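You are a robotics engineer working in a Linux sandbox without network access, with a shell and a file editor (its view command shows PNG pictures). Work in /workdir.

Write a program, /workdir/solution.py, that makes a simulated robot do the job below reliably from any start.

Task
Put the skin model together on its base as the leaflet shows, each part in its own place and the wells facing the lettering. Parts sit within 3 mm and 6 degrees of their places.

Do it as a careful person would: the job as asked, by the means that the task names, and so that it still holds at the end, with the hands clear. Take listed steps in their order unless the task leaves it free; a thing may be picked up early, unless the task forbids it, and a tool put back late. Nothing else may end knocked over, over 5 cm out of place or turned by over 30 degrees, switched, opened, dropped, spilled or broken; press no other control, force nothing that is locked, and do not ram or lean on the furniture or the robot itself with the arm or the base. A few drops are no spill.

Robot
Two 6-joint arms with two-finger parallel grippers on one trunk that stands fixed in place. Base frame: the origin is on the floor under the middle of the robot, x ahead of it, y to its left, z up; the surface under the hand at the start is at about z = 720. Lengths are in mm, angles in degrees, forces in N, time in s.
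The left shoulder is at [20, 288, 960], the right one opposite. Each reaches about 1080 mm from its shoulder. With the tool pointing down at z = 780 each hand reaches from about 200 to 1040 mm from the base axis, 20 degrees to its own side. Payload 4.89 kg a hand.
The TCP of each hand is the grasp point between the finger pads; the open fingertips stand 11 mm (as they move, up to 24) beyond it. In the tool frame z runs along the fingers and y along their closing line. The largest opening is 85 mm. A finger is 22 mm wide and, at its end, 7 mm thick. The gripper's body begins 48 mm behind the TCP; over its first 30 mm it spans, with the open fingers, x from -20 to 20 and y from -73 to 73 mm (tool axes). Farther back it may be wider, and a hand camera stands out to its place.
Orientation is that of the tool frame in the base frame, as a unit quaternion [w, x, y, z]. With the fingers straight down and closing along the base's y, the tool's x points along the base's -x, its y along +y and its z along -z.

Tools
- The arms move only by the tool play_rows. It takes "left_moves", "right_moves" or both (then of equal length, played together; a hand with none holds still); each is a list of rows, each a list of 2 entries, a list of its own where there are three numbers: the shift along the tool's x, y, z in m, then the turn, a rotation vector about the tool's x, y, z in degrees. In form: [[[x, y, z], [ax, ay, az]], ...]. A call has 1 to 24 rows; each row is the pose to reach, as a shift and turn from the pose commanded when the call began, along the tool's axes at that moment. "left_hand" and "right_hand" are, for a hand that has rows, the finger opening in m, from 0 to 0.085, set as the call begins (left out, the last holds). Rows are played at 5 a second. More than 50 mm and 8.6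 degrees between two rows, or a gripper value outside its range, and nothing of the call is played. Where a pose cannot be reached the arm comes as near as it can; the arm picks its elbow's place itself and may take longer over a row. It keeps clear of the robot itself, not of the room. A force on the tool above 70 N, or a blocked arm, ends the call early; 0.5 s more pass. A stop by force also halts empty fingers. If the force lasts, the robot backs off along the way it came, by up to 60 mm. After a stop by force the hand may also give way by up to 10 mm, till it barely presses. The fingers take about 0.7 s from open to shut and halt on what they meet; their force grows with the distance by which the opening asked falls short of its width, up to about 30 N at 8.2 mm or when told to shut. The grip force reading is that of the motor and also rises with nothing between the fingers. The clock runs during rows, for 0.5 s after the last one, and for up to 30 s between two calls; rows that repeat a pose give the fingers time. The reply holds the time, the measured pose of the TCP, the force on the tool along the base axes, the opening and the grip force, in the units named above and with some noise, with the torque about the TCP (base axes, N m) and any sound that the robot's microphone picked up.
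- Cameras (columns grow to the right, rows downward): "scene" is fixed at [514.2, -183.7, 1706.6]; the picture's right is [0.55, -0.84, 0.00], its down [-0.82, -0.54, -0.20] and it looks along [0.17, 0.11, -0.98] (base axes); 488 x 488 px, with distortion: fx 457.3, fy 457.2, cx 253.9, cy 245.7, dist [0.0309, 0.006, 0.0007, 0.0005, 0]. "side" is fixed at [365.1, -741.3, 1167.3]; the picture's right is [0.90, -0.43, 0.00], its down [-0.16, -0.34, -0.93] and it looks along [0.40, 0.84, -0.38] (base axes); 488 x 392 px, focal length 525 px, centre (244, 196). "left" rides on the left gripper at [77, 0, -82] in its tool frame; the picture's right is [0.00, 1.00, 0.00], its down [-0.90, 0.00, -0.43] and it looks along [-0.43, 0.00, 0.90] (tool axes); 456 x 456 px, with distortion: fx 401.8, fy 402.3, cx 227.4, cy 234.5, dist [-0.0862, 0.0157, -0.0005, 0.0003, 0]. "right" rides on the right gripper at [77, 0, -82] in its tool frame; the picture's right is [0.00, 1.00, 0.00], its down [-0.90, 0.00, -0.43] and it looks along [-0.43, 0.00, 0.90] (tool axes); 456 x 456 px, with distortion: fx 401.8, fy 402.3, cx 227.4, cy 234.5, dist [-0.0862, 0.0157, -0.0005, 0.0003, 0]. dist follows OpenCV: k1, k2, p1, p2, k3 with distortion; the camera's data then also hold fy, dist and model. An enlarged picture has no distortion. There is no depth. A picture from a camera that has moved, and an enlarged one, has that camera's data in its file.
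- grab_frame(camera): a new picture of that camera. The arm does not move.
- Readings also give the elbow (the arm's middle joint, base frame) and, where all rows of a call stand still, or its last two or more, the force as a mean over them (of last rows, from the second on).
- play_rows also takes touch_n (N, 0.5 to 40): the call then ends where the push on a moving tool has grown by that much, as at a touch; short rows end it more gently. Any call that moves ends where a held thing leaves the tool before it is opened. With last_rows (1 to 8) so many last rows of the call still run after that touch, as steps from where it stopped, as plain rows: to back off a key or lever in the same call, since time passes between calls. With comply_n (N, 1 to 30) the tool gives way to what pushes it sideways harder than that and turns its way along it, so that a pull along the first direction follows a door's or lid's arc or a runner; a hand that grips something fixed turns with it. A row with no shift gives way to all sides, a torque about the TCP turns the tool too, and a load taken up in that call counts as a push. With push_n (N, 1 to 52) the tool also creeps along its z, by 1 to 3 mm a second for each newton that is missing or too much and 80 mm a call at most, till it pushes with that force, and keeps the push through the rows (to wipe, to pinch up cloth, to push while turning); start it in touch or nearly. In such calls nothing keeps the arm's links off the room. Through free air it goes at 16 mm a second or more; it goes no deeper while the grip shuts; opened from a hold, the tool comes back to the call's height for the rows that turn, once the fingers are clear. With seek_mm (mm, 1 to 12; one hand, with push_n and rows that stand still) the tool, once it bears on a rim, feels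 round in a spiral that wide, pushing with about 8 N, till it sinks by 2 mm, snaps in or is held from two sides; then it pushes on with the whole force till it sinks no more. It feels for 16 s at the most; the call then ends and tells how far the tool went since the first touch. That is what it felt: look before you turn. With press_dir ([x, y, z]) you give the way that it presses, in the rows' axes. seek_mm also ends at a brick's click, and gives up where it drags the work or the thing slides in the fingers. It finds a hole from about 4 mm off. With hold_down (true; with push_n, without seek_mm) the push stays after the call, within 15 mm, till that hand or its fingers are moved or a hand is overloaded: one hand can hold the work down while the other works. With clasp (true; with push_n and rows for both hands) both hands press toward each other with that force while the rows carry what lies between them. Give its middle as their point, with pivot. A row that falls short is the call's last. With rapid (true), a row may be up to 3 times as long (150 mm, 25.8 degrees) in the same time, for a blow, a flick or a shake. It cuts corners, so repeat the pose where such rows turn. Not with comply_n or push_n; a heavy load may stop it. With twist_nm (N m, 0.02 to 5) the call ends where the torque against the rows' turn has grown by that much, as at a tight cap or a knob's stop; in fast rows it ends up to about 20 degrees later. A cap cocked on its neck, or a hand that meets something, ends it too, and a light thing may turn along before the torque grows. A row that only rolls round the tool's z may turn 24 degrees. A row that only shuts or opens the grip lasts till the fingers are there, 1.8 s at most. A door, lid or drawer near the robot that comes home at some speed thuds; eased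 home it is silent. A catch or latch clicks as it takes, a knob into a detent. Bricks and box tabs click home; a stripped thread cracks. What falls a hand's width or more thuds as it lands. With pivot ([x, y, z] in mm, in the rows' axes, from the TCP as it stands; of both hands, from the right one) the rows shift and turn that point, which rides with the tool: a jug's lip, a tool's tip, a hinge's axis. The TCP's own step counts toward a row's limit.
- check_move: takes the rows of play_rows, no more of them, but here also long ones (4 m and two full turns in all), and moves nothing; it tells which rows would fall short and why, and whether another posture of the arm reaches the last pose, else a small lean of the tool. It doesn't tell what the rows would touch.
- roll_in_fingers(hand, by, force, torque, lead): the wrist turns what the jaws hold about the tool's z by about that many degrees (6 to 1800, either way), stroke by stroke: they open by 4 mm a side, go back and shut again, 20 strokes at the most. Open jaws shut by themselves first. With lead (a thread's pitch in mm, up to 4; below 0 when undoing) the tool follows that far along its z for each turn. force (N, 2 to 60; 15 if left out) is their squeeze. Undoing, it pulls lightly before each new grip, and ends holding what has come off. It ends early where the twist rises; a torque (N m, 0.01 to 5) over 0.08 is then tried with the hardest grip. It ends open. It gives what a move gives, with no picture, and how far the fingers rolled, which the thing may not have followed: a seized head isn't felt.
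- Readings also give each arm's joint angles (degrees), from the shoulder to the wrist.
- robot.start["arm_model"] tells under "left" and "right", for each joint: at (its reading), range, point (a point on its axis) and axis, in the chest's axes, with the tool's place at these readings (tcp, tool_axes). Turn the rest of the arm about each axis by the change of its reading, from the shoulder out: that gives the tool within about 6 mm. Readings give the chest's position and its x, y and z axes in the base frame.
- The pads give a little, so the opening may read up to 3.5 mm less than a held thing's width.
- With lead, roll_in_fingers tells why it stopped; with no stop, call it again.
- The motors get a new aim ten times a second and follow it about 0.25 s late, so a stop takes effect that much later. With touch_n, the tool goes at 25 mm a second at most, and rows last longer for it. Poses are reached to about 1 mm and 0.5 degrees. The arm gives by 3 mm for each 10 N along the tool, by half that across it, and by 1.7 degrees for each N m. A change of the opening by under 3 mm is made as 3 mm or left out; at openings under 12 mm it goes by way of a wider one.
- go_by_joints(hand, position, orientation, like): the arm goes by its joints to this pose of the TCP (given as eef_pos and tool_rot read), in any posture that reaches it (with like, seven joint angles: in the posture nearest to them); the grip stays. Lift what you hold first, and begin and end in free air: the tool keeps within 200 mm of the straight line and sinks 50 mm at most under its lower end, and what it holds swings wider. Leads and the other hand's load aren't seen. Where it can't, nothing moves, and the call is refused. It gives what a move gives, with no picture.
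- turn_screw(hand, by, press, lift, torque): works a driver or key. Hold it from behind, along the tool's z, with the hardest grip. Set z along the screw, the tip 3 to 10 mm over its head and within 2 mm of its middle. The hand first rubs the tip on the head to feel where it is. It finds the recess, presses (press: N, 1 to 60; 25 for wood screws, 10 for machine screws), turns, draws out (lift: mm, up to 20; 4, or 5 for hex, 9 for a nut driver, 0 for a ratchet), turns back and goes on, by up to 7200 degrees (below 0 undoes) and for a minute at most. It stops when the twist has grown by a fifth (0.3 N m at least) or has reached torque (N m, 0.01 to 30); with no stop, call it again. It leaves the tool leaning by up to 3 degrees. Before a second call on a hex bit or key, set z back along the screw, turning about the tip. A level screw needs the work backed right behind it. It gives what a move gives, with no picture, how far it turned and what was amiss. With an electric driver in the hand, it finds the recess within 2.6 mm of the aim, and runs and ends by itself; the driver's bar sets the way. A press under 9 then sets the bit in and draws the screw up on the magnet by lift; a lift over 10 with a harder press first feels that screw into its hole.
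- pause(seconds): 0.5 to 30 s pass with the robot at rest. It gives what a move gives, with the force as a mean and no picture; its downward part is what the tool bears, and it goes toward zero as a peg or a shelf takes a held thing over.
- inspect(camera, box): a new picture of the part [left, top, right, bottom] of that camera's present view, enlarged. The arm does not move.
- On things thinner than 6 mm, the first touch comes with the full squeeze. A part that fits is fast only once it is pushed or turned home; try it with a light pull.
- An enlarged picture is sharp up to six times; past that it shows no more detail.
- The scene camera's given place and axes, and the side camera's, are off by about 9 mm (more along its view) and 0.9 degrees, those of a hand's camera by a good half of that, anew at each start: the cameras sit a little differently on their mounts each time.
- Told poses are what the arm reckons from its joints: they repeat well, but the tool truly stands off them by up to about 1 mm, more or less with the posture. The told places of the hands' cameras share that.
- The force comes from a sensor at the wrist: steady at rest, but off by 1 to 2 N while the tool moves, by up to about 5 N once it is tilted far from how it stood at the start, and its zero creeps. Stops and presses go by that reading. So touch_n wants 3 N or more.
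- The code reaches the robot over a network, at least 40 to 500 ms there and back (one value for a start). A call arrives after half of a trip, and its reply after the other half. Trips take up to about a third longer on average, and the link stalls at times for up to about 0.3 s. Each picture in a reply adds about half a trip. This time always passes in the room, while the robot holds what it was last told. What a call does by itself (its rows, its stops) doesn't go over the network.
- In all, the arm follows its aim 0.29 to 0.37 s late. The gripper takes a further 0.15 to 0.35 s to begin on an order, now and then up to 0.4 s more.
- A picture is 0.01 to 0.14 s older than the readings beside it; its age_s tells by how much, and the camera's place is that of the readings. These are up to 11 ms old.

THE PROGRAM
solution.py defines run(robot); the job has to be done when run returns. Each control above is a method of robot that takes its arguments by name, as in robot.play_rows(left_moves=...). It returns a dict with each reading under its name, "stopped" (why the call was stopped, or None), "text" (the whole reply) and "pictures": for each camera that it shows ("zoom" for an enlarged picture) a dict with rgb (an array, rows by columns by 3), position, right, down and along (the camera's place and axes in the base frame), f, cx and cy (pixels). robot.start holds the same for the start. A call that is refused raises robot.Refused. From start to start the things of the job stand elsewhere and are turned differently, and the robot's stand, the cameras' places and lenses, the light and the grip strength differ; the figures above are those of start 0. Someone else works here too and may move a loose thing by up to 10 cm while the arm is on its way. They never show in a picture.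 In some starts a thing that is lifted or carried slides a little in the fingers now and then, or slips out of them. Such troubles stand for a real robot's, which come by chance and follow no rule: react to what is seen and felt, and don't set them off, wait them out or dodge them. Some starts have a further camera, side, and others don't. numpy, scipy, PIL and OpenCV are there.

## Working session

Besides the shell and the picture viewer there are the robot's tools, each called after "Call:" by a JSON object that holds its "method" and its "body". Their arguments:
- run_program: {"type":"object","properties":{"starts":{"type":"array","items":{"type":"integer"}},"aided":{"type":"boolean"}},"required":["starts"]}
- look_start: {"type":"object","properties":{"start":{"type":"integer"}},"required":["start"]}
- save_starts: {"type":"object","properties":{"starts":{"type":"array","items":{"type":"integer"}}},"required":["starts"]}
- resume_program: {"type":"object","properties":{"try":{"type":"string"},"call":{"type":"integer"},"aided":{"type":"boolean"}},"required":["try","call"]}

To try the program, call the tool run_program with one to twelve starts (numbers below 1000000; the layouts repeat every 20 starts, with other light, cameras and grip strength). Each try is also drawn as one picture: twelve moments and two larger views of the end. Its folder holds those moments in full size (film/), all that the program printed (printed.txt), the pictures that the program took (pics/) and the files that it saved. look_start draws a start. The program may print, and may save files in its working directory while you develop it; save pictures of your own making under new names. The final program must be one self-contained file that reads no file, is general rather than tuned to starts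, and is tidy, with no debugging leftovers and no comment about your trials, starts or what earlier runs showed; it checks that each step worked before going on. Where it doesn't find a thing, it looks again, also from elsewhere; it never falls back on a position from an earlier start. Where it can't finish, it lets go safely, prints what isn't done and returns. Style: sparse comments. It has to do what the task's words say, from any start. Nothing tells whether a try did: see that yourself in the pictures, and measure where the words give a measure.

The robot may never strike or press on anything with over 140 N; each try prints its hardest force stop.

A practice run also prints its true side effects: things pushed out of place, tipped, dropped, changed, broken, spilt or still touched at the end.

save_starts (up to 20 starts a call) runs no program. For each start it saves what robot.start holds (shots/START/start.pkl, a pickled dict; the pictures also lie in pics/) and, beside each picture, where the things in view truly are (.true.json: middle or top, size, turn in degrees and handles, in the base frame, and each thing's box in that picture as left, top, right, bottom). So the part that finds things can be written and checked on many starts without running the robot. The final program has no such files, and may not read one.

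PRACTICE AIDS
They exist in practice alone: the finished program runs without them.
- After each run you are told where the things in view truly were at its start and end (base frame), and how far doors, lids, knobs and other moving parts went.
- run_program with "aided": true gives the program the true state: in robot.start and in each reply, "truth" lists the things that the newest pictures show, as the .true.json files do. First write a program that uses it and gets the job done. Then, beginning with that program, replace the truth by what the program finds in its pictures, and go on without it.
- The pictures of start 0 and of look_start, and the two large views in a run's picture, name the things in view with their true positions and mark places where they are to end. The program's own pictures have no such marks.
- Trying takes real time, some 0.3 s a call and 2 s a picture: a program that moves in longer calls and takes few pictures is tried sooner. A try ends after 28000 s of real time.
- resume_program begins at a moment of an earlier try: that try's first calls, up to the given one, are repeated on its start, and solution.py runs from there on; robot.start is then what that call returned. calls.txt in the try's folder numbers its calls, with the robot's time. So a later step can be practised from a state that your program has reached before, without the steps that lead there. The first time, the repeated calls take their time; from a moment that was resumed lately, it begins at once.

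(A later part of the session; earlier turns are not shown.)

```bash
cd /workdir && cat src/d_arm.py src/e_bench.py
```

```text
# The arms

class Arm:
    """One arm: its readings, its reach and its moves."""

    def __init__(self, robot, side):
        self.robot, self.side = robot, side
        start = robot.start
        self.model = {key: np.array(value) for key, value in start["arm_model"][side].items()}
        self.chest = from_axes(start["chest position"], *start["chest axes"])
        self.shoulder = carry(self.chest, self.model["point"][0])
        self.outward = np.sign(self.shoulder[1])
        self.rest = frame((390, 480 * self.outward, TABLE + 190)) @ DOWN
        self.offset = np.eye(4)
        self.load = None
        self.in_hand = self.grip = None
        self.snags = []
        self.read(start)
        self.aim = self.tool
        self.camera = Camera(robot, side, self)

    def read(self, reply):
        w, x, y, z = reply[f"{self.side}_tool_rot"]
        turn = Rotation.from_quat([x, y, z, w]).as_rotvec(degrees=True)
        self.tool = self.offset @ frame(reply[f"{self.side}_eef_pos"], turn)
        self.width = reply[f"{self.side}_width"]
        self.force = np.array(reply[f"{self.side}_wrist_force"])
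        if self.load:
            self.load.pose = self.tool @ self.in_hand
            self.load.last_seen = self.load.middle

    def correct(self, shift):
        self.offset, self.tool, self.aim = (frame(shift) @ pose for pose in (self.offset, self.tool, self.aim))

    def reaches(self, tool):
        """Whether the joints can bring the tool to this pose, well inside their ranges."""
        model = self.model
        turns = np.zeros(len(model["at"]))
        home = from_axes(model["tcp"], *model["tool_axes"])
        for goal in blend(self.chest @ home, tool, [0.25, 0.5, 0.75] + [1] * 5):
            chain = [self.chest]
            for link in frame(model["point"], model["axis"] * turns[:, None]) @ frame(-model["point"]):
                chain.append(chain[-1] @ link)
            here, chain = chain[-1] @ home, np.array(chain[:-1])
            axes = np.einsum("kij,kj->ki", chain[:, :3, :3], model["axis"])
            points = np.einsum("kij,kj->ki", chain[:, :3, :3], model["point"]) + chain[:, :3, 3]
            slope = np.hstack([np.radians(np.cross(axes, here[:3, 3] - points)), 4 * axes])
            error = np.concatenate([goal[:3, 3] - here[:3, 3], 4 * turn_of(goal @ inv(here))])
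            step = np.linalg.solve(slope @ slope.T + 0.01 * np.eye(len(turns)), slope @ error)
            turns += step / max(1, np.abs(step).max() / 45)
            turns = np.clip(turns, model["range"][:, 0] + 14 - model["at"], model["range"][:, 1] - 8 - model["at"])
        return norm(error) < 1

    def rise(self, tool):
        """How far the tool can go straight up from this pose."""
        up = 0
        for step in (256, 128, 64, 32, 16, 8):
            up += step * self.reaches(raised(tool, up + step))
        return up

    def snagged(self, tools):
        """How often the hand has lately failed to get to poses like these."""
        return sum((norm((tools - snag)[..., :2, 3]) < 12) * (np.abs(tools[..., :3, 1] @ snag[:3, 1]) > 0.8)
                   for snag in self.snags)

    def solid(self, tool):
        """The room that the hand takes, with its load and some way for that to sag."""
        loads = [boxes(raised(tool @ self.in_hand, -sag), self.load.shape.blocks) for sag in (0, SAG) if self.load]
        return np.concatenate([boxes(tool, hand_blocks(self.width)), *loads])

    def play(self, poses, width=None, **forces):
        """Play poses as the rows of one call. Returns whether the last one was reached."""
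        steps = inv(self.aim) @ np.array(poses)
        call = {f"{self.side}_moves": np.stack([steps[:, :3, 3] / 1000, turn_of(steps)], axis=1).tolist()}
        if width is not None:
            call[f"{self.side}_hand"] = float(min(width, OPEN)) / 1000
        reply = self.robot.play_rows(**call, **forces)
        self.read(reply)
        there = not reply["stopped"] and norm(self.tool[:3, 3] - poses[-1][:3, 3]) < 4
        self.aim = blend(poses[-1], self.tool, [0.35])[0] if there else self.tool
        if self.load and self.width < self.grip.span - min(5, 0.85 * self.grip.span):
            lost, self.load = self.load, None
            self.fingers(self.grip.opening)
            raise Setback(f"the {lost.name} slipped out of the fingers")
        return there

    def move(self, *stops, step=45, width=None, **forces):
        """Go through these poses in straight lines, and come to rest at the last."""
        rows = [self.aim]
        for stop in stops:
            if not np.allclose(stop, rows[-1]):
                rows.extend(between(rows[-1], stop, step)[1:])
        rows = rows[1:] + rows[-1:]
        return all(self.play(rows[i:i + 20], width, **forces) for i in range(0, len(rows), 20))

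    def fingers(self, width):
        """Set the opening and wait till the fingers are there or stand still."""
        self.play([self.aim] * 2, width)
        for _ in range(3):
            before = self.width
            if abs(before - width) < 2:
                break
            self.play([self.aim])
            if abs(self.width - before) < 0.5:
                break


# Finding things

# How far a part may be from where it is thought to be: along and round x, y and z.
STILL, LEVEL, ROUGH = (1, 1, 1, 0.3, 0.3, 1), (3.5, 3.5, 3, 1.5, 1.5, 4), (12, 12, 8, 0.5, 0.5, 5)
SLID, ASKEW = (10, 10, 0.1, 0.1, 0.1, 8), (10, 10, 12, 15, 15, 15)


class Bench:
    """What is known of the things on the table, and the looking and travelling that it takes."""

    def __init__(self, robot):
        self.arms = [Arm(robot, side) for side in ("left", "right")]
        self.scene = Camera(robot, "scene")
        self.base, self.board = Thing("base", base_shape()), Thing("board", board_shape())
        self.dish = Thing("dish", dish_shape())
        self.base.done = True
        self.parts = leaflet_parts(self.base)

    @property
    def table(self):
        return TABLE if self.base.pose is None else self.base.pose[2, 3] - BOARD_HEIGHT

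    def other(self, arm):
        return self.arms[arm is self.arms[0]]

    def nearer_arm(self, point):
        return min(self.arms, key=lambda arm: norm(arm.shoulder - point))

    def cover(self, but=None):
        things = [thing for thing in (self.base, self.board, self.dish, *self.parts) if thing is not but]
        return np.concatenate([NO_BOXES] + [thing.solid for thing in things if thing.pose is not None])

    def obstacles(self, but=None):
        room = [boxes(frame(self.table * Z), [(0, 2000, -2000, 2000, -50, 0)])]
        if self.board.pose is not None:
            room.append(boxes(self.board.pose @ frame(LEAFLET_FOOT * X, LEAFLET_LEAN * Y), [LEAFLET]))
        return np.concatenate([self.cover(but), *room])

    def beyond_board(self, points):
        return (np.abs(carry(inv(self.board.pose), points)) - self.board.shape.size / 2)[..., :2].max(axis=-1)

    def floor(self, points):
        """The height of what a loose thing at each of these places would lie on."""
        level = np.full(len(points), self.table)
        for thing in (self.board, self.base, *(p for p in self.parts if p.done and p.shape.kind == "layer")):
            over = np.all((np.abs(carry(inv(thing.pose), points)) < thing.shape.size / 2)[:, :2], axis=1)
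            level[over] = thing.pose[2, 3] + thing.shape.size[2]
        return level

    def look(self, camera, points=None):
        view = camera.look(points)
        for arm in self.arms:
            view.blind(boxes(arm.tool, (finger_blocks if arm is camera.arm else hand_blocks)(arm.width)))
        return view

    def measure(self, part, views, spreads, axes=None):
        """Fit a part, farther and farther from where it should be, till it matches well. Returns its likeness."""
        guess, results = part.pose, []
        for order, spread in enumerate(spreads):
            part.pose = guess
            results.append((settle(part, views, spread, self.cover, axes) - 0.025 * order, part.pose))
            if results[-1][0] > (0.93 if part.lost else part.shape.least + 0.2):
                break
        score, part.pose = best_of(results)
        return score

    def headroom(self, solid, obstacles):
        """Clearance from all that is known and, off the board, from what else may lie there."""
        points = corners(solid).reshape(-1, 3)
        if self.board.pose is not None:
            points = points[self.beyond_board(points) > 30]
        return min(clearance(solid, obstacles), points[:, 2].min(initial=np.inf) - self.table - CLUTTER_HEIGHT)

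    def free(self, arm, tool):
        return self.headroom(boxes(tool, hand_blocks(OPEN)), self.obstacles()) > 12 and arm.reaches(tool)

    def route(self, arm, goal):
        """The lowest free crossing from above the hand to above the goal."""
        helper = self.other(arm)
        obstacles = np.concatenate([self.obstacles(arm.load), helper.solid(helper.tool)])
        ends = [(pose, arm.rise(pose)) for pose in (arm.aim, goal)]
        for height in max(arm.aim[2, 3], goal[2, 3]) + np.r_[0:220:15, -30:-150:-30]:
            a, b = (raised(pose, np.clip(height - pose[2, 3], 0, most)) for pose, most in ends)
            across = frame(b[:3, 3] - a[:3, 3])
            for way in ([a, b], [a, across @ a, b], [a, inv(across) @ b, b]):
                poses = [pose for leg in zip(way, way[1:]) for pose in between(*leg, 12)]
                if (all(self.headroom(arm.solid(pose), obstacles) > 7 for pose in poses)
                        and all(arm.reaches(pose) for pose in poses[4::4] + way[np.allclose(a, arm.aim):])):
                    return way
        raise Setback(f"the {arm.side} arm finds no free way")

    def go(self, arm, goal, width=None):
        """Rise, cross over and come down at the goal, feeling the way where things may stand."""
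        arm.snags.append(goal)
        way = self.route(arm, goal)
        low = self.table + MODEL_HEIGHT - corners(arm.solid(goal))[..., 2].min()
        slow = np.clip(low, 0, way[-1][2, 3] - goal[2, 3])
        there = arm.move(*way, raised(goal, slow), step=25 if arm.load else 45, width=width)
        if not there or (slow > 0 and not arm.move(goal, step=8, touch_n=8)):
            raise Setback(f"the {arm.side} arm was stopped on its way")
        arm.snags.pop()

    def park(self, arm):
        if norm(arm.tool[:3, 3] - arm.rest[:3, 3]) > 20:
            self.go(arm, arm.rest)

    def seek(self, thing, height, view, spread):
        """Look for a thing that stands at this height; its pose stays as it was if it is not in the picture."""
        grid = np.array(list(product(range(450, 1000, 16), range(-640, 641, 16), range(-80, 91, 10))))
        poses = frame(grid * (X + Y) + height * Z, grid * Z)
        poses = poses[view.shows(poses[:, :3, 3], -100)]
        results = [(thing.shape.least, thing.pose)]
        for thing.pose in poses[np.argsort(-match(thing.shape, poses, [view], 8, count=60))[:3]]:
            results.append((settle(thing, [view], spread, lambda thing: NO_BOXES), thing.pose))
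        thing.pose = best_of(results)[1]

    def find_base(self):
        for camera in (self.scene, *(arm.camera for arm in self.arms)):
            for arm in self.arms:
                self.park(arm)
            if camera.arm:
                self.go(camera.arm, camera.vantage(np.array([700, 100 * camera.arm.outward, TABLE]), 0, 0, 500))
            self.seek(self.base, TABLE + BOARD_HEIGHT, self.look(camera), ROUGH)
            if self.base.pose is not None:
                return
        raise Setback("the base is not to be seen")

    def carry_along(self):
        """What is on the base goes with it."""
        for part in self.parts:
            if part.done:
                part.pose = part.goal

    def calibrate(self, arm):
        """Find how the camera sits on the hand from views all round the base. Returns the base's pose."""
        base, views = self.base, []
        for yaw, tilt, distance in ((0, 0, 330), (45, 20, 260), (90, 0, 215), (-45, 20, 260), (-90, 0, 215)):
            self.go(arm, arm.camera.vantage(carry(base.pose, 26 * Z), yaw * arm.outward, tilt, distance), OPEN)
            views.append(self.look(arm.camera, base.surroundings(20)))
            if len(views) == 1:
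                settle(base, views, (15, 15, 10, 1, 1, 3), self.cover)
            slacks = [Slack(views, (8, 8, 8, 1, 1, 1)), Slack([base], (20, 20, 20, 1, 1, 3), frame(base.middle))]
            fit([base], views, slacks, (14, 10, 7, 4, 2.5, 1.5, 1, 0.8), self.cover)
            arm.camera.fix = inv(views[0].told) @ views[0].pose
        if min(likeness(base, [view], self.cover(base)) for view in views) < 0.65:
            arm.camera.fix = np.eye(4)
            raise Setback(f"the views of the {arm.side} camera do not agree")
        arm.camera.balance(views, base)
        self.park(arm)
        return frame(base.pose[:3, 3], turn_of(base.pose) * Z)

    def prepare(self):
        """Bring the three cameras and both arms to agree on where the base is."""
        base, board = self.base, self.board
        base.pose = board.pose = None
        self.find_base()
        rough = base.pose
        poses = np.array([self.calibrate(arm) for arm in self.arms])
        agreed = frame(poses[:, :3, 3].mean(axis=0), turn_of(poses).mean(axis=0))
        for arm, pose in zip(self.arms, poses):
            arm.correct(agreed[:3, 3] - pose[:3, 3])
        base.pose = rough
        view = self.look(self.scene, base.surroundings(60))
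        if settle(base, [view], ROUGH, self.cover) > 0.6:
            self.scene.fix = inv(view.told) @ frame(agreed[:3, 3] - base.pose[:3, 3]) @ view.pose
            self.scene.balance([view], base)
        base.pose = agreed
        board.pose = agreed @ frame((BOARD_AHEAD, 0, -BOARD_HEIGHT))
        views = self.tiles(1)
        slacks = [Slack(views, (10, 10, 10, 1, 1, 1)), Slack([board], (2, 2, 0.1, 0.01, 0.01, 0.2), board.pose)]
        fit([base, board], views, slacks, (10, 7, 5, 3, 2, 1.2), self.cover)
        self.scene.fix = inv(views[0].told) @ views[0].pose
        self.locate(views)
        self.find_dish()

    def find_dish(self):
        """Look on both sides of the board for the dish, which the hands have to keep clear of."""
        for arm in self.arms:
            if self.dish.pose is None:
                beside = carry(self.board.pose, (-60, 400 * arm.outward, 0))
                self.go(arm, arm.camera.vantage(beside, 0, 15, 420), OPEN)
                self.seek(self.dish, self.table, self.look(arm.camera), SLID)
                self.park(arm)

    def tiles(self, spread):
        """Scene pictures of the board and, with a spread over one, of more table round it."""
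        places = spread * np.array(list(product((-150, 80), (-250, 0, 250), [0])))
        tile = spread * np.array([(-120, 120, -135, 135, 0, 30)])
        return [self.look(self.scene, corners(boxes(self.board.pose @ frame(at), tile))) for at in places]

    def doubt(self, part, near, poses):
        """What speaks against these poses before any picture is asked."""
        middles = carry(poses, part.shape.middle)
        doubt = (0.1 if part.lost else 0.2) * ramp(self.beyond_board(middles), 60, 220)
        doubt += 0.15 * (carry(inv(self.board.pose), middles)[..., 0] > LEAFLET_FOOT - 8)
        if part.shape.kind != "vessel":
            doubt += 0.08 * (poses[..., 2, 2] < 0.7)
        if near is not None:
            doubt += 0.25 * ramp(norm((middles - near)[..., :2]), 100, 400)
        doubt += 0.3 * ramp(middles[..., 2], self.table, self.table - 10)
        for place in part.mistaken:
            doubt += 0.12 * (norm(middles - place) < 25)
        for thing in (self.dish, *self.parts):
            if thing is not part and thing.pose is not None and thing.shape.kind in ("dish", part.shape.kind):
                inside = np.abs(carry(inv(thing.pose), middles) - thing.shape.middle) < thing.shape.size / 2 + 3
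                doubt += inside.all(axis=-1)
        return doubt

    def search(self, part, views, near):
        """Look for a part all over these pictures. Returns its likeness; its pose is None if it is not there."""
        shape, results, doubt = part.shape, [(0, None)], partial(self.doubt, part, near)

        def weigh(poses):
            for part.pose in poses:
                score = self.measure(part, views, [LEVEL, ASKEW] if part.lost else [LEVEL])
                if score > shape.least:
                    hidden = 1 - exposure(part, views, self.cover(part)) / exposure(part, views, NO_BOXES)
                    results.append((score - doubt(part.pose) - 0.2 * hidden, part.pose))
            score, part.pose = best_of(results)
            return score

        known = [p.goal for p in self.parts if p.host is part.host and p.host.done and not p.done]
        known += [] if part.pose is None else [part.pose]
        best = weigh([*candidates(shape, views, self.floor, doubt, 6 + 4 * part.lost), *known])
        if part.pose is not None and shape.kind == "layer":
            best = weigh(part.flips())
        return best

    def locate(self, views):
        """Check on the loose parts, and search for those that are not where they were."""
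        loose = [part for part in self.parts if not part.done and not part.lost]
        for part in loose:
            if part.pose is not None and self.measure(part, views, [STILL]) < part.shape.least + 0.1:
                part.pose = None
        for part in loose:
            if part.pose is None and self.search(part, views, part.last_seen) < part.shape.least:
                part.pose = None

    def outlooks(self, part):
        """Pictures of the table: from above, close to where the part last was, and then all over."""
        views = self.tiles(1)
        self.locate(views)
        yield views
        if part.last_seen is not None:
            below = part.last_seen * (X + Y) + (self.table + 20) * Z
            yield from self.tour(self.nearer_arm(below), [(below, yaw) for yaw in (0, -70)], 250)
        yield self.tiles(1.6)
        for arm in self.arms:
            stops = ((-60, 30, -45), (70, 80, -45), (40, 300, -45), (-170, 250, 0), (-330, 100, -90))
            yield from self.tour(arm, [(carry(self.board.pose, (x, y * arm.outward, 20)), yaw)
                                       for x, y, yaw in stops], 320)

    def tour(self, arm, stops, distance):
        for target, yaw in stops:
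            tool = arm.camera.vantage(target, yaw * arm.outward, 10, distance)
            if self.free(arm, tool) and not arm.snagged(tool):
                self.go(arm, tool, OPEN)
                yield [self.look(arm.camera)]
        self.park(arm)

    def follow_base(self):
        if self.base.lost:
            self.seek(self.base, self.base.pose[2, 3], self.look(self.scene, self.base.surroundings(110)), SLID)
            self.carry_along()
            self.base.lost = False

    def find(self, part):
        """Look for a part till a find is convincing; after each mistake it has to be more so."""
        self.follow_base()
        part.pose, part.lost, results = None, True, []
        for views in self.outlooks(part):
            results.append((self.search(part, views, part.last_seen), part.pose))
            score, part.pose = best_of(results)
            if score > part.shape.least + 0.06 * (1 + len(part.mistaken)):
                break
        if part.pose is None:
            raise Setback(f"the {part.name} is not to be seen")

    def best_vantage(self, arm, part, options, avoid=NO_BOXES, unlike=()):
        """Of these (yaw, tilt, distance), the free and reachable one that shows the part best."""
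        points, cover = carry(part.pose, part.shape.edges[::5, :3]), self.cover(part)
        ranked = []

        def bearing(eye):
            way = eye - part.middle
            return unit(way if part.shape.axis is None else np.cross(way, part.pose[:3, :3] @ part.shape.axis))

        for order, option in enumerate(options):
            tool = arm.camera.vantage(part.middle, *option)
            eye = arm.camera.aimed(tool).eye
            hidden = np.mean(first_hit(eye, points, cover, shrink=0.8) < 1)
            alike = sum(ramp(angle(bearing(eye), bearing(view.eye)), 45, 10) for view in unlike)
            ranked.append((hidden + alike + arm.snagged(tool) + 0.015 * order, order, tool))
        for _, _, tool in sorted(ranked):
            if self.free(arm, tool) and clearance(boxes(tool, hand_blocks(OPEN)), avoid) > 35:
                return tool
        return None

    def examine(self, part):
        """Measure a part where it lies, from two sides that both show it clearly."""
        arm = self.nearer_arm(part.middle)
        self.park(self.other(arm))
        near = 165 + 1.2 * part.shape.radius
        options = [(yaw * arm.outward, tilt, distance) for distance, tilt, yaw
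                   in product((near, near + 70), (15, 0, 30), np.roll((-40, -80, 40, 80, 0), part.tries))]
        tried, views = [], []
        while len(views) < 2:
            tool = self.best_vantage(arm, part, options, unlike=tried)
            if tool is None or len(tried) > 2 * len(views) + 1:
                part.mistaken.append(part.middle)
                raise Setback(f"the {part.name} is not where it was seen")
            self.go(arm, tool, OPEN)
            before, view = part.pose, self.look(arm.camera, part.surroundings(16))
            if self.measure(part, [*views, view], [LEVEL, ASKEW]) < GOOD:
                view = self.look(arm.camera, part.surroundings(70))
                self.search(part, [*views, view], carry(before, part.shape.middle))
            tried.append(view)
            if part.pose is not None and all(likeness(part, [v], self.cover(part)) > SURE for v in (*views, view)):
                views.append(view)
            else:
                part.pose = before
        if upside_down(part, views, self.cover(part)):
            part.pose = part.flips()[0]
        lowest = corners(boxes(part.level(), part.shape.blocks))[..., 2].min()
        gap = lowest - self.floor(part.middle[None])[0]
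        if not part.tick_off() and abs(gap) < 3:
            part.pose = raised(part.pose, -gap)
        part.last_seen = part.middle
```

```bash
cd /workdir && cat src/f_job.py; cat dev/debug.py; cat dev/t_case.py; cat dev/t_slip.py
```

```text
# The job

Plan = namedtuple("Plan", "cost arm grip held goal")
Push = namedtuple("Push", "arm first last goal")


class Job(Bench):
    """Takes the parts one by one to their seats."""

    def __init__(self, robot):
        super().__init__(robot)
        self.robot = robot
        self.shaken = False

    def stance(self, arm, part, poses, grip, obstacles, costs, limit):
        """The cheapest of these poses of a part at which the hand can use the grip, and its cost."""
        tools = poses @ grip.pose
        lean, yaw = attitude(tools)
        costs = costs + (norm(lean) / 30) ** 2 + ((yaw + 30 * arm.outward) / 200) ** 2 + 8 * np.abs(tools[:, 2, 1])
        costs[(norm(lean) > 53) | (np.abs(yaw) > 135)] = np.inf
        costs += 5 * arm.snagged(tools)
        best = None
        for index in np.argsort(costs):
            if costs[index] >= limit:
                break
            hand = np.concatenate([boxes(raised(tools[index], up), hand_blocks(grip.opening)) for up in (0, 20, 45)])
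            room = clearance(hand, obstacles)
            cost = costs[index] + 3 * ramp(room, 2.8, 1) + ramp(room, 10, 1)
            if room > 1 and cost < limit and all(arm.reaches(raised(tools[index], up)) for up in (0, 110)):
                limit, best = cost, poses[index]
        return limit, best

    def plan(self, part, start, goals, costs, limit):
        """The best arm and grip to take a part from one pose to any of some others, or None."""
        obstacles, starts, best = self.obstacles(part), part.shape.equals(start), None
        nearest = min(norm(arm.shoulder - start[:3, 3]) for arm in self.arms)
        for grip, arm in product(sorted(part.shape.grips, key=lambda grip: grip.cost), self.arms):
            cost = grip.cost + (norm(arm.shoulder - start[:3, 3]) - nearest) / 100
            taking, held = self.stance(arm, part, starts, grip, obstacles, cost, limit)
            if held is not None:
                total, goal = self.stance(arm, part, goals, grip, obstacles, taking + costs(goals @ grip.pose), limit)
                if goal is not None:
                    limit, best = total, Plan(total, arm, grip, held, goal)
        return best

    def plan_to_seat(self, part, start, limit=14.0):
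        def costs(tools):
            # Upright and, on a peg, with the jaws' flat side to the front, where the other hand watches from.
            sideways = np.abs(tools[:, :3, 1] @ self.base.pose[:3, 1]) * (part.shape.kind == "peg")
            return 3 * sideways + 99 * (angle(tools[:, :3, 2], -Z) > 33)

        return self.plan(part, start, part.shape.equals(raised(part.goal, part.shape.drop)), costs, limit)

    def spots(self, part):
        """Sets of poses in which a part would lie free, the most handy first."""
        shape, obstacles = part.shape, self.obstacles(part)
        grid = carry(self.board.pose, list(product(range(-280, 121, 40), range(-160, 161, 40), [0])))
        grid[:, 2] = self.floor(grid)
        deep, wide = shape.size[0] / 2 + 40, shape.radius + 25
        free = [at for at in grid if at[2] < self.table + BOARD_HEIGHT + 1 and norm(at - part.middle) > 30
                and clearance(boxes(frame(at), [(-deep, deep, -wide, wide, 3, 120)]), obstacles) > 1
                and abs(self.beyond_board(at)) > deep]
        free.sort(key=lambda at: norm(at - part.middle) + at[0])
        for rest, at in product(shape.rests(), free[:4]):
            yield np.concatenate([shape.equals(frame(at, yaw * Z) @ rest) for yaw in (0, 180)])

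    def plan_to_lift(self, part, start, limit=14.0):
        return self.plan(part, start, part.shape.equals(raised(start, 120)), lambda tools: 0.0, limit)

    def plan_to_spot(self, part, start):
        plans = (self.plan(part, start, goals, lambda tools: 0.0, 22.0) for goals in self.spots(part))
        return self.plan_to_lift(part, start, 30.0) and next(filter(None, plans), None)

    def plan_to_shove(self, part, plan_next):
        """A plan to push a hemmed-in part by its end till the next plan can be made."""
        obstacles, limit, best = self.obstacles(part), 14.0, None
        level, lengthwise = part.level(), part.lengthwise()
        outline = corners(boxes(level, part.shape.blocks)).reshape(-1, 3)
        for travel, way in product(range(120, 29, -15), (lengthwise, -lengthwise)):
            swept = [boxes(frame(step * way + 3 * Z) @ level, part.shape.blocks) for step in range(5, travel + 6, 15)]
            if clearance(np.concatenate(swept), obstacles) < -2:
                continue
            if then := plan_next(part, frame((travel - 3) * way) @ level, limit - travel / 100):
                depth = (part.middle - outline) @ way
                behind = part.middle - (depth.max() + 19) * way
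                behind[2] = max(outline[depth > depth.max() - 12, 2].min(), self.floor(behind[None])[0] + 3)
                limit, push = self.stroke(part, behind, way, travel, then.cost + travel / 100, limit)
                best = push or best
        return best

    def plan_to_drag(self, part):
        """A plan to drag or roll a part toward its freer side, with the fingertips on its top."""
        level, limit, best = part.level(), 14.0, None
        across = np.cross(Z, part.lengthwise())
        _, way = best_of((clearance(boxes(frame(15 * way + 3 * Z) @ level, part.shape.blocks), self.obstacles(part)),
                          way) for way in (across, -across))
        body = corners(boxes(level, part.shape.blocks))[0]
        top = body[body[:, 2] > body[:, 2].max() - 4].mean(axis=0) - 5 * Z
        for ahead in (0, 4, 7, 10):
            limit, push = self.stroke(part, top + ahead * way, way, 15, ahead / 4, limit)
            best = push or best
        return best

    def stroke(self, part, start, way, travel, spent, limit):
        """The cheapest stroke of the shut fingers that moves a part this way, and its cost."""
        obstacles, best = self.obstacles(part), None
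        for aside, tilt, turn, arm in product((0, 6, -6, 10, -10), (0, 8, -8, 16, -16), range(0, 360, 90), self.arms):
            yaw = (np.degrees(np.arctan2(way[1], way[0])) + turn + 180) % 360 - 180
            cost = spent + abs(aside) / 5 + abs(tilt) / 30 + (turn % 180 > 0) + norm(arm.shoulder - start) / 1000
            if cost >= limit or abs(yaw) > 135:
                continue
            tip = frame(start + aside * np.cross(Z, way) + abs(tilt) / 8 * Z, tilt * Y)
            first = tip @ frame(turn=yaw * Z) @ DOWN @ frame(-finger_length(0) * Z)
            last = frame((travel + (12 if turn % 180 else 8)) * way + 2 * Z) @ first
            hand = np.array([boxes(pose, hand_blocks(0)) for pose in between(first, last, 15)])
            tips, rest = (clearance(half.reshape(-1, 5, 3), obstacles) for half in np.split(hand, [4], axis=1))
            cost += 2 * ramp(rest, 10, 3) + arm.snagged(first)
            if cost < limit and tips > 2 and rest > 3 and all(arm.reaches(raised(end, 110)) for end in (first, last)):
                limit, best = cost, Push(arm, first, last, frame(travel * way) @ part.pose)
        return limit, best

    def shove(self, part, push, dragging=False):
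        arm = push.arm
        self.park(self.other(arm))
        self.approach(arm, push.first, 0)
        if not part.done:
            self.recheck(arm, part)
        arm.fingers(0)
        self.feel_down(arm, push.first, 7)
        last = raised(push.last, max(0, (arm.tool - push.first)[2, 3] - 2))
        if dragging:
            arm.move(last, step=1.5, push_n=5, comply_n=8)
        elif not arm.move(last, step=5, touch_n=7 if part.shape.kind == "layer" else 4):
            arm.snags.append(push.first)
        part.pose = frame((arm.tool - push.last)[:3, 3] * (X + Y)) @ push.goal
        back = NONE if dragging else 5 * unit((push.first - push.last)[:3, 3])
        arm.move(frame(back + 6 * Z) @ arm.aim)

    def approach(self, arm, tool, width):
        """Bring the open hand to the lowest point above this pose at which it is well clear, also at that width."""
        obstacles, hand = self.obstacles(), hand_blocks(OPEN) + hand_blocks(width) + hand_blocks(arm.width)
        for up in range(15, 150, 5):
            if self.headroom(boxes(raised(tool, up), hand), obstacles) > 9:
                break
        self.go(arm, raised(tool, up), OPEN)

    def feel_down(self, arm, tool, short):
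        if not arm.move(tool, step=5, touch_n=4) and norm(arm.tool[:3, 3] - tool[:3, 3]) > short:
            for either in self.arms:
                either.snags.append(tool)
            raise Setback("the fingers met something on their way down")

    def recheck(self, arm, part):
        """A last look at a part from right above it."""
        before = part.pose
        view = self.look(arm.camera, part.surroundings(8))
        score = self.measure(part, [view], [(1.5, 1.5, 0.1, 0.1, 0.1, 1), SLID])
        shift, turn = part.off(before)
        if score < part.shape.least - 0.1 or norm(shift) > 5 or turn > 5:
            raise Setback(f"the {part.name} is no longer where it was")

    def take(self, part, plan):
        arm, grip = plan.arm, plan.grip
        self.park(self.other(arm))
        part.pose = plan.held
        self.approach(arm, part.pose @ grip.pose, OPEN)
        self.recheck(arm, part)
        tool = part.pose @ grip.pose
        arm.move(raised(tool, arm.aim[2, 3] - tool[2, 3]), width=grip.opening)
        arm.fingers(grip.opening)
        self.feel_down(arm, tool, 1.5)
        arm.fingers(max(0, grip.span - 14))
        if not -min(4, 0.85 * grip.span) < arm.width - grip.span < 2.5:
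            arm.fingers(max(grip.opening, arm.width + 8))
            part.mistaken.append(part.middle)
            raise Setback(f"the fingers did not close on the {part.name}")
        held = inv(arm.tool) @ part.pose
        squeezed = frame((held @ grip.pose)[:3, 3] * (X + Z), turn_of(held @ grip.pose) * Y)
        arm.load, arm.grip, arm.in_hand = part, grip, squeezed @ inv(grip.pose)
        part.mistaken = []
        arm.move(raised(arm.aim, 14), step=7)

    def built(self):
        return [self.base] + [part for part in self.parts if part.done]

    def sight(self, part, arms, margin=8, again=2):
        """Pictures of a part at the model, each lined up with what is already built."""
        points = np.concatenate([part.surroundings(margin), corners(boxes(part.goal, [(-30, 30, -35, 35, 0, 30)]))])
        views = [self.look(arm.camera, points) for arm in arms]
        for arm, view in zip(arms, views):
            owners = [view]
            if arm.load:
                part.pose = arm.tool @ arm.in_hand
                owners.append(part)
            slack = Slack(owners, (0.6, 0.6, 0.6, 0.12, 0.12, 0.12), view.pose)
            wide = grown(part.solid, 3)
            fit(self.built(), [view], [slack], (2, 1.2, 0.8), lambda thing: np.concatenate([self.cover(thing), wide]))
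        top = copy([thing for thing in self.built() if thing.shape.axis is None][-1])
        cover = np.concatenate([wide] + [thing.solid for thing in self.built() if thing.shape is not top.shape])
        before, score = top.pose, likeness(top, views, cover)
        best = settle(top, views, SLID, lambda thing: cover)
        if score > max(0.4, best - 0.12):
            return views
        if best < SURE or not again:
            self.base.lost = True
            raise Setback("the model is no longer where it was")
        self.base.pose = top.pose @ inv(before) @ self.base.pose
        self.carry_along()
        return self.sight(part, arms, margin, again - 1)

    def check_load(self, arm, views):
        """Measure how the part sits in the fingers now."""
        part = arm.load
        guess = part.pose
        pads = guess @ inv(arm.in_hand) @ frame((finger_length(arm.width) - 6) * Z)
        spreads = [(3, 0.4, 3, 1, 4, 1), (3, 0.4, 9, 1, 5, 1), (8, 0.6, 8, 2, 18, 2)]
        if self.measure(part, views, spreads, pads) < part.shape.least - 0.12:
            raise Setback(f"the {part.name} does not sit in the fingers as it should")
        arm.in_hand = arm.in_hand @ inv(guess) @ part.pose

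    def watchers(self, arm, travel):
        """Post the other hand where it sees the load on its way down. Returns the arms whose cameras see it."""
        part, helper = arm.load, self.other(arm)
        busy = np.concatenate([arm.solid(raised(arm.aim, -down)) for down in np.linspace(-40, travel, 5)])
        options = [(yaw * helper.outward, tilt, distance) for distance, tilt, yaw
                   in product((290, 340, 400), (42, 30), (-50, -65) if part.shape.kind == "vessel" else (-20, -40))]
        post = self.best_vantage(helper, part, options, avoid=busy)
        if post is None:
            return [arm]
        self.go(helper, raised(post, -part.stages[0] / 3), OPEN)
        return [arm, helper]

    def insert(self, arm, goal):
        """Lower the held part into its seat: by sight till it has entered, then giving way to what guides it."""
        part = arm.load
        entry = part.stages[0]
        self.go(arm, raised(goal, entry + SAG + 8) @ inv(arm.in_hand))
        arms = self.watchers(arm, entry + SAG + 8)
        nudges = 0.9 * np.array([NONE, NONE, X, -X, Y, -Y, NONE])
        stops, aligned, hanging = 0, False, arm.force
        for _ in range(16):
            self.check_load(arm, self.sight(part, arms))
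            shift, turn = part.off(part.goal)
            seated = frame(nudges[stops]) @ part.nearest(part.goal) @ inv(part.pose) @ arm.tool
            height = shift[2]
            if height < part.stages[-1] - 4 and turn < 2:
                seated = frame(GIVE * (arm.force - hanging) * (X + Y) - height * Z) @ arm.tool
            elif not aligned and height > entry + 1:
                arm.move(raised(seated, max(height, entry + 6)), raised(seated, entry + 3), step=10)
                height, aligned = entry + 3, True
                if norm(shift[:2]) > 2 or turn > 2:
                    continue
            depth = max([stage - 9 for stage in part.stages if 24 < stage < height + 5], default=-1.5)
            free = arm.move(raised(seated, height - 1), raised(seated, depth), step=4, touch_n=5 + min(stops, 3) * 1.5)
            if arm.tool[2, 3] - seated[2, 3] < part.shape.drop + 1.5:
                self.release(arm)
                return arms
            if not free:
                stops, aligned = stops + 1, False
                if stops == len(nudges):
                    break
                arm.move(raised(arm.aim, 4))
        raise Setback(f"the {part.name} does not go into its place")

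    def release(self, arm):
        arm.load = None
        arm.fingers(arm.grip.opening)
        arm.move(raised(arm.aim, 12), step=6)
        arm.move(raised(arm.aim, 48))

    def confirm(self, part, arms):
        """Check that a part which was just let go sits in its place."""
        arms[0].fingers(OPEN)
        part.pose = part.nearest(part.goal)
        score = settle(part, self.sight(part, arms), (2, 2, 2, 2, 2, 2), self.cover)
< truncated lines 276-308 >
...ert(plan.arm, plan.goal))
            self.shaken = not part.done
        elif not on_top and part.shape.kind == "layer" and (push := self.plan_to_shove(part, self.plan_to_seat)):
            self.shove(part, push)
        elif plan := self.plan_to_spot(part, part.pose):
            self.take(part, plan)
            self.put_down(plan.arm, plan.goal)
        elif push := self.plan_to_shove(part, self.plan_to_lift):
            self.shove(part, push)
        elif push := self.plan_to_drag(part):
            self.shove(part, push, dragging=True)
        else:
            part.mistaken.append(part.middle)
            raise Setback(f"there is no way to take the {part.name}")

    def trim(self, vessel):
        """See that a covered vessel sticks out alike at both ends; if it has slid, push it back by one of them."""
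        self.follow_base()
        arm, vessel.pose = self.nearer_arm(vessel.middle), vessel.goal
        self.park(self.other(arm))
        self.go(arm, arm.camera.vantage(vessel.middle, -90 * arm.outward, 0, 300), OPEN)
        views, cover, results = self.sight(vessel, [arm], margin=45), self.cover(vessel), []
        for vessel.pose in vessel.goal @ frame(np.outer(range(-66, 67), Y)):
            results.append((likeness(vessel, views, cover), vessel.pose))
        vessel.pose = best_of(results)[1]
        if settle(vessel, views, (0.2, 1, 0.1, 0.1, 0.1, 0.5), self.cover, vessel.pose) < vessel.shape.least:
            raise Setback(f"the {vessel.name} is not to be seen in its groove")
        shift, _ = vessel.off(vessel.goal)
        if norm(shift) > 1.6:
            behind = vessel.middle + (vessel.shape.size[1] / 2 + 19) * unit(shift) - 8 * Z
            if push := self.stroke(vessel, behind, -unit(shift), norm(shift), 0, 14.0)[1]:
                self.shove(vessel, push)
            raise Setback(f"the {vessel.name} has slid along its groove")

    def unload(self, arm):
        """Lay down what is held: at a free spot, or else right below the hand."""
        part, obstacles = arm.load, self.obstacles(arm.load)
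        goals = (self.stance(arm, part, poses, arm.grip, obstacles, 0.0, 20.0)[1] for poses in self.spots(part))
        if (goal := next((goal for goal in goals if goal is not None), None)) is not None:
            self.attempt(partial(self.put_down, arm, goal))
        if arm.load:
            arm.move(raised(arm.aim, self.table - part.middle[2]), step=4, touch_n=3)
            self.release(arm)

    def clear_hands(self):
        for arm in sorted(self.arms, key=lambda arm: (arm.load is not None, arm.tool[0, 3])):
            if arm.load:
                self.unload(arm)
            self.park(arm)

    def attempt(self, step, times=1):
        for _ in range(times):
            try:
                step()
                return True
            except (Setback, self.robot.Refused) as setback:
                print(f"Setback: {setback}.")
        return False

    def missing(self):
        return [part for part in self.parts if not part.done]

    def assemble(self):
        if self.attempt(self.prepare, times=3):
            while self.missing() and (part := self.missing()[0]).tries < TRIES:
                part.tries += 1
                part.lost = not self.attempt(partial(self.advance, part))
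        if not self.missing():
            for vessel in (part for part in self.parts if part.shape.kind == "vessel"):
                vessel.done = self.attempt(partial(self.trim, vessel), times=4)


def run(robot):
    job = Job(robot)
    try:
        job.assemble()
    finally:
        if not job.attempt(job.clear_hands, times=3):
            print("The hands could not be taken clear.")
        names = ", ".join(part.name for part in job.missing())
        print(f"Not in place: {names}." if names else "The skin model is put together.")


# ---- practice-only instrumentation
import pickle, sys, time, traceback, os
np.set_printoptions(precision=1, suppress=True, linewidth=200)
class _D: t = 0; n = 0; truth = {}; k = 0; out = None; pics = True; dir = '.'
def _log(*a):
    print(f'[{_D.n} {_D.t:.0f}s]', *a, file=_D.out, flush=True)
_N = {'fat layer': 'fat layer', 'dermis': 'dermis layer', 'epidermis': 'epidermis layer', 'artery': 'model artery', 'vein': 'model vein', 'sweat gland': 'sweat gland', 'nerve ending': 'nerve ending', 'left hair': 'hair follicle', 'right hair': 'hair follicle'}
class _Rec:
    def __init__(s, robot):
        s.r = robot; s.start = robot.start; s.Refused = robot.Refused; s.f = open('calls.pkl' if _D.dir == '.' else os.devnull, 'wb'); pickle.dump([('start', {}, dict(robot.start))], s.f)
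    def __getattr__(s, name):
        def call(**kw):
            r = getattr(s.r, name)(**kw); pickle.dump([(name, kw, dict(r))], s.f); _D.n += 1; _D.t = r.get('t', _D.t)
            if r.get('pictures'):
                for nm in {t['name'] for t in r.get('truth') or []}: _D.truth[nm] = [t for t in r['truth'] if t['name'] == nm]
            if name == 'play_rows' and (r['stopped'] or kw.get('touch_n', 8) != 8 or 'push_n' in kw or kw.get('left_hand', kw.get('right_hand')) in (0, 0.042)):
                h = 'left' if 'left_moves' in kw else 'right'
                _log('   play', h, r[h + '_eef_pos'], 'F', r[h + '_wrist_force'], 'w', r[h + '_width'], (r['stopped'] or '')[:70])
            return r
        return call
def _draw(view, thing, cover):
    im = np.ascontiguousarray(view.rgb.clip(0,255).astype(np.uint8)[:, :, ::-1])
    cv2.drawContours(im, cv2.findContours(view.clear, cv2.RETR_LIST, cv2.CHAIN_APPROX_SIMPLE)[0], -1, (255, 255, 0), 1)
    pts, _, miss, w = misfit(thing, view, 0.9, cover)
    if len(pts):
        for p, m in zip(view.project(pts), miss):
            cv2.circle(im, tuple(int(v) for v in p * 8), 8, (0, 255, 0) if np.isfinite(m) else (255, 0, 255), -1, cv2.LINE_AA, 3)
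    return cv2.resize(im, (456, 456))
def _err(thing):
    ts = _D.truth.get(_N.get(thing.name))
    if not ts or thing.pose is None: return ''
    t = min(ts, key=lambda t: norm(thing.middle - t['centre']))
    return f"err {thing.middle - t['centre']} true yaw {t['yaw']} tilt {t['tilt']}"
_settle = settle
def settle(thing, views, spread, cover_of, *a, **k):
    was = likeness(thing, views, cover_of(thing)) if sys._getframe(1).f_code.co_name == 'sight' else None
    before = thing.middle; score = _settle(thing, views, spread, cover_of, *a, **k)
    f = sys._getframe(1)
    while f.f_code.co_name in ('<listcomp>', '<genexpr>', 'measure'): f = f.f_back
    who = f.f_code.co_name
    if was is not None:
        _log(f'  model {thing.name} {was:.2f} best {score:.2f} moved {thing.middle - before}')
    elif who not in ('weigh', 'locate'):
        _log(f'  {who} {thing.name} {score:.2f} at {thing.middle} moved {thing.middle - before} z-axis {np.degrees(np.arcsin(thing.pose[:2, 2].clip(-1,1)))} y-axis {np.degrees(np.arcsin(thing.pose[[0,2], 1].clip(-1,1)))}', _err(thing))
        if _D.pics: cv2.imwrite(f'{_D.dir}/o{_D.n:03d}_{who}.jpg', np.hstack([_draw(v, thing, cover_of(thing)) for v in views[:3]]))
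    return score
_ud = upside_down
def upside_down(thing, views, cover):
    r = _ud(thing, views, cover)
    if len(thing.shape.band): _log('  band', r, [bool(_ud(thing, [v], cover)) for v in views], 'believed z', thing.pose[2, 2].round(2), _err(thing))
    return r
def _wrap(cls, name, show):
    f = getattr(cls, name)
    def g(self, *a, **k):
        t = time.process_time(); r = f(self, *a, **k); m = show(self, r, *a)
        if m: _log(name, m, f'cpu {time.process_time() - t:.1f}')
        return r
    setattr(cls, name, g)
def _pl(p):
    if not p: return 'none'
    a, b = attitude(p.held @ p.grip.pose), attitude(p.goal @ p.grip.pose)
    return f'{p.cost:.1f} {p.arm.side} grip {p.grip.pose[:3, 3]} open {p.grip.opening} pick {a[0][:2]} {a[1]:.0f} place {b[0][:2]} {b[1]:.0f} at {p.goal[:3, 3]}'
_wrap(Bench, 'search', lambda s, r, p, *a: f"{p.name} {r:.2f} {None if p.pose is None else (p.middle, p.pose[2, 2].round(2))} {_err(p)}")
_wrap(Bench, 'calibrate', lambda s, r, a: f'{r[:3, 3]} {turn_of(r)} fix {a.camera.fix[:3, 3]}')
_wrap(Job, 'plan_to_seat', lambda s, r, p, *a: len(a) == 1 and f'{p.name} {_pl(r)}')
_wrap(Job, 'plan_to_spot', lambda s, r, p, *a: f'{p.name} {_pl(r)}')
_wrap(Job, 'plan_to_shove', lambda s, r, p, *a: f'{p.name} {r and (r.arm.side, r.first[:3, 3], r.last[:3, 3], attitude(r.first))}')
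_wrap(Job, 'plan_to_drag', lambda s, r, p, *a: f'{p.name} {r and (r.arm.side, r.first[:3, 3], r.last[:3, 3], attitude(r.first))}')
_wrap(Job, 'advance', lambda s, r, p, *a: f'{p.name} done={p.done} ' + (f'{p.off(p.goal)}' if p.done else ''))
_init = Setback.__init__
def _sb(self, *a):
    _init(self, *a); _log('SETBACK', *a)
Setback.__init__ = _sb
_DROPS = []
_insert = Job.insert
def _ins(self, arm, goal):
    part = arm.load
    if part.name in _DROPS and _D.dice.random() < 0.75:
        _DROPS.remove(part.name)
        target = raised(goal, part.stages[0] + SAG + 8) @ inv(arm.in_hand)
        way = [arm.aim, *self.route(arm, target), target]
        rows = [p for leg in zip(way, way[1:]) for p in between(*leg, 25)[1:]]
        rows = rows[:_D.dice.integers(1, len(rows) + 1)]
        for i in range(0, len(rows), 20): arm.play(rows[i:i + 20])
        _log('TEST DROP', part.name, part.middle)
        arm.load = None; arm.fingers(arm.grip.span + 8)
        raise Setback('test drop of the ' + part.name)
    if part.name in _DROPS: _DROPS.remove(part.name)
    return _insert(self, arm, goal)
Job.insert = _ins
_spot = Job.plan_to_spot
_rolled = set()
def _sp(self, part, start):
    if 'roll' in _DROPS and part.name not in _rolled and part.shape.kind == 'peg' and abs(part.pose[2, 2]) < 0.3:
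        _rolled.add(part.name)
        z = unit(part.pose[:3, 2] * (X + Y)); z = z * np.sign(z[1])
        wall = boxes(from_axes(part.middle, np.cross(z, Z), z, Z), [(7, 30, -60, 60, -7, 55)])
        self.obstacles = lambda but=None: np.concatenate([Bench.obstacles(self, but), wall])
        push = self.plan_to_drag(part); del self.obstacles
        self.shove(part, push or self.plan_to_drag(part), True)
        raise Setback('test roll')
    return _spot(self, part, start)
Job.plan_to_spot = _sp
_assemble = Job.assemble
def _as(self):
    if 'lean' not in _DROPS: return _assemble(self)
    self.prepare(); p = self.parts[8]
    for x in (26, 20, 14):
        for _ in range(4):
            self.examine(p)
            goals = np.array([self.base.pose @ frame((53.5 + x - 8, dy, 24)) for dy in range(-110, 111, 10)])
            room = np.array([clearance(boxes(frame((8, 0, -19)) @ g, [(-10, 50, -76, 76, 0, 30)]), np.concatenate([q.solid for q in self.parts if q is not p] + [self.board.solid[1:]])) for g in goals])
            goals = goals[room > min(3, room.max() - 1)]
            if plan := self.plan(p, p.pose, goals, lambda t: 0.0, 14): break
            if push := self.plan_to_shove(p, self.plan_to_seat): self.shove(p, push)
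        if not plan: return
        self.take(p, plan); self.go(plan.arm, plan.goal @ inv(plan.arm.in_hand))
        plan.arm.load = None; plan.arm.fingers(85); self.clear_hands(); self.find(p)
        for _ in range(4):
            self.examine(p); _log('LEAN', np.degrees(np.arccos(p.pose[2, 2])))
            if abs(p.pose[2, 2]) > 0.98: break
            wall = boxes(self.base.pose, [(-28, 28, -76, 76, 22, 84)])
            self.obstacles = lambda but=None: np.concatenate([Bench.obstacles(self, but), wall])
            push = self.plan_to_drag(p); del self.obstacles
            if not push: return
            self.attempt(partial(self.shove, p, push, True))
Job.assemble = _as
_trim = Job.trim
_knocked = set()
def _tr(self, v):
    if 'slide' in _DROPS and v.name not in _knocked:
        _trim(self, v)
        _knocked.add(v.name); way = X * _D.dice.choice([-1, 1]); v.pose = v.goal
        self.shove(v, self.stroke(v, v.middle - 61 * way - 5 * Z, way, _D.dice.uniform(2, 11), 0, 14.0)[1])
    return _trim(self, v)
Job.trim = _tr
_run = run
def run(robot):
    _D.dice = np.random.default_rng(int(robot.start['left_eef_pos'][0] * 10))
    globals()['print'] = lambda *a, _p=print, **k: None if str(a[0]).startswith('Setback') else _p(*a, **k)
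    rec = _Rec(robot); _D.out = _D.out or open('log.txt', 'w')
    try:
        _run(rec)
    except Exception:
        _log(traceback.format_exc()); print('CRASH', traceback.format_exc()[-300:])
    finally:
        rec.f.close()
from util import *
from dbg import _pl
s,log=next(logs([0]))
class R: start=log['start']
N={'fat layer': 'fat layer', 'dermis': 'dermis layer', 'epidermis': 'epidermis layer', 'artery': 'model artery', 'vein': 'model vein', 'sweat gland': 'sweat gland', 'nerve ending': 'nerve ending'}
J=Job(R); T=truth(log)
hairs=sorted([t for t in T if t['name']=='hair follicle'],key=lambda t:t['centre'][1])
def case(k,by,at,ax):
    J.base.pose=frame((705,by,728)); J.board.pose=frame((765,by,720))
    for i,p in enumerate(J.parts):
        t=[t for t in T if t['name']==N[p.name]][0] if p.name in N else hairs[i==6]
        p.pose=frame(np.array(t['centre'])+(by+10)*Y,(t['yaw']+(90 if p.shape.kind=='layer' else 0))*Z)@frame(-p.shape.middle); p.done=False
        if i<k: p.pose=p.goal; p.done=True
    p=J.parts[k]; z=unit(np.array([*ax,0.]))
    p.pose=from_axes(np.array(at)+by*Y,np.cross(Z,z),Z,z)@frame(-p.shape.middle)
    t0=time.time(); print(p.name,at,ax,'lift',_pl(J.plan_to_lift(p,p.pose)),end=' ')
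    q=J.plan_to_drag(p); print('shove',q and (q.first[:3,3],q.last[:3,3],attitude(q.first)),'%.1f'%(time.time()-t0))
    return p
if __name__=='__main__':
  for c in [(4,-60,(682,210,735),(.49,.87)),(4,40,(704,-112,735),(-.92,-.39)),(4,40,(740,-50,757),(0,1)),(4,-60,(785,93,735),(.98,-.18)),
          (6,40,(670,-55,757),(0,1)),(6,40,(636,34,735),(-.21,-.98)),(6,-60,(668,-30,757),(.16,-.99)),(4,40,(678,-190,735),(-.57,-.82))]: case(*c)
"""Kinematic dry run with slips at random rows: t_slip.py seed count"""
import t_dry
from t_dry import *
_p=Fake.play_rows
def pr(s,**k):
    arm=s.J.arms['right_moves' in k]; key=arm.side+'_moves'
    if arm.load and len(k[key])>3 and 'touch_n' not in k and arm.load.name not in s.J.__dict__.setdefault('slipped',{}) and dice.random()<0.5:
        k[key]=k[key][:dice.integers(1,len(k[key]))]; s.J.slipped[arm.load.name]=s.J.took; span,s.span=s.span,0
        r=_p(s,**k); r[arm.side+'_width']=max(0,span-14); r['stopped']='left'; return r
    return _p(s,**k)
Fake.play_rows=pr
_t=Dry.take
def tk(s,p,plan): s.took=p.pose; _t(s,p,plan)
Dry.take=tk
def fd(s,p):
    q=s.__dict__.setdefault('slipped',{}).get(p.name)
    if q is not None: p.pose=q; s.slipped[p.name]=None
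Dry.find=fd; Dry.trim=lambda s,v:None
_a=Dry.attempt
def at(s,*a,**k):
    r=_a(s,*a,**k); s.notes=[n for n in s.notes if 'slipped' not in n]; return r
Dry.attempt=at
a,n=int(sys.argv[1]),int(sys.argv[2]); t0=time.time()
for seed in range(a,a+n): dice=np.random.default_rng(seed+999); one(seed)
print('done',a,n,'%.0fs'%(time.time()-t0))
```

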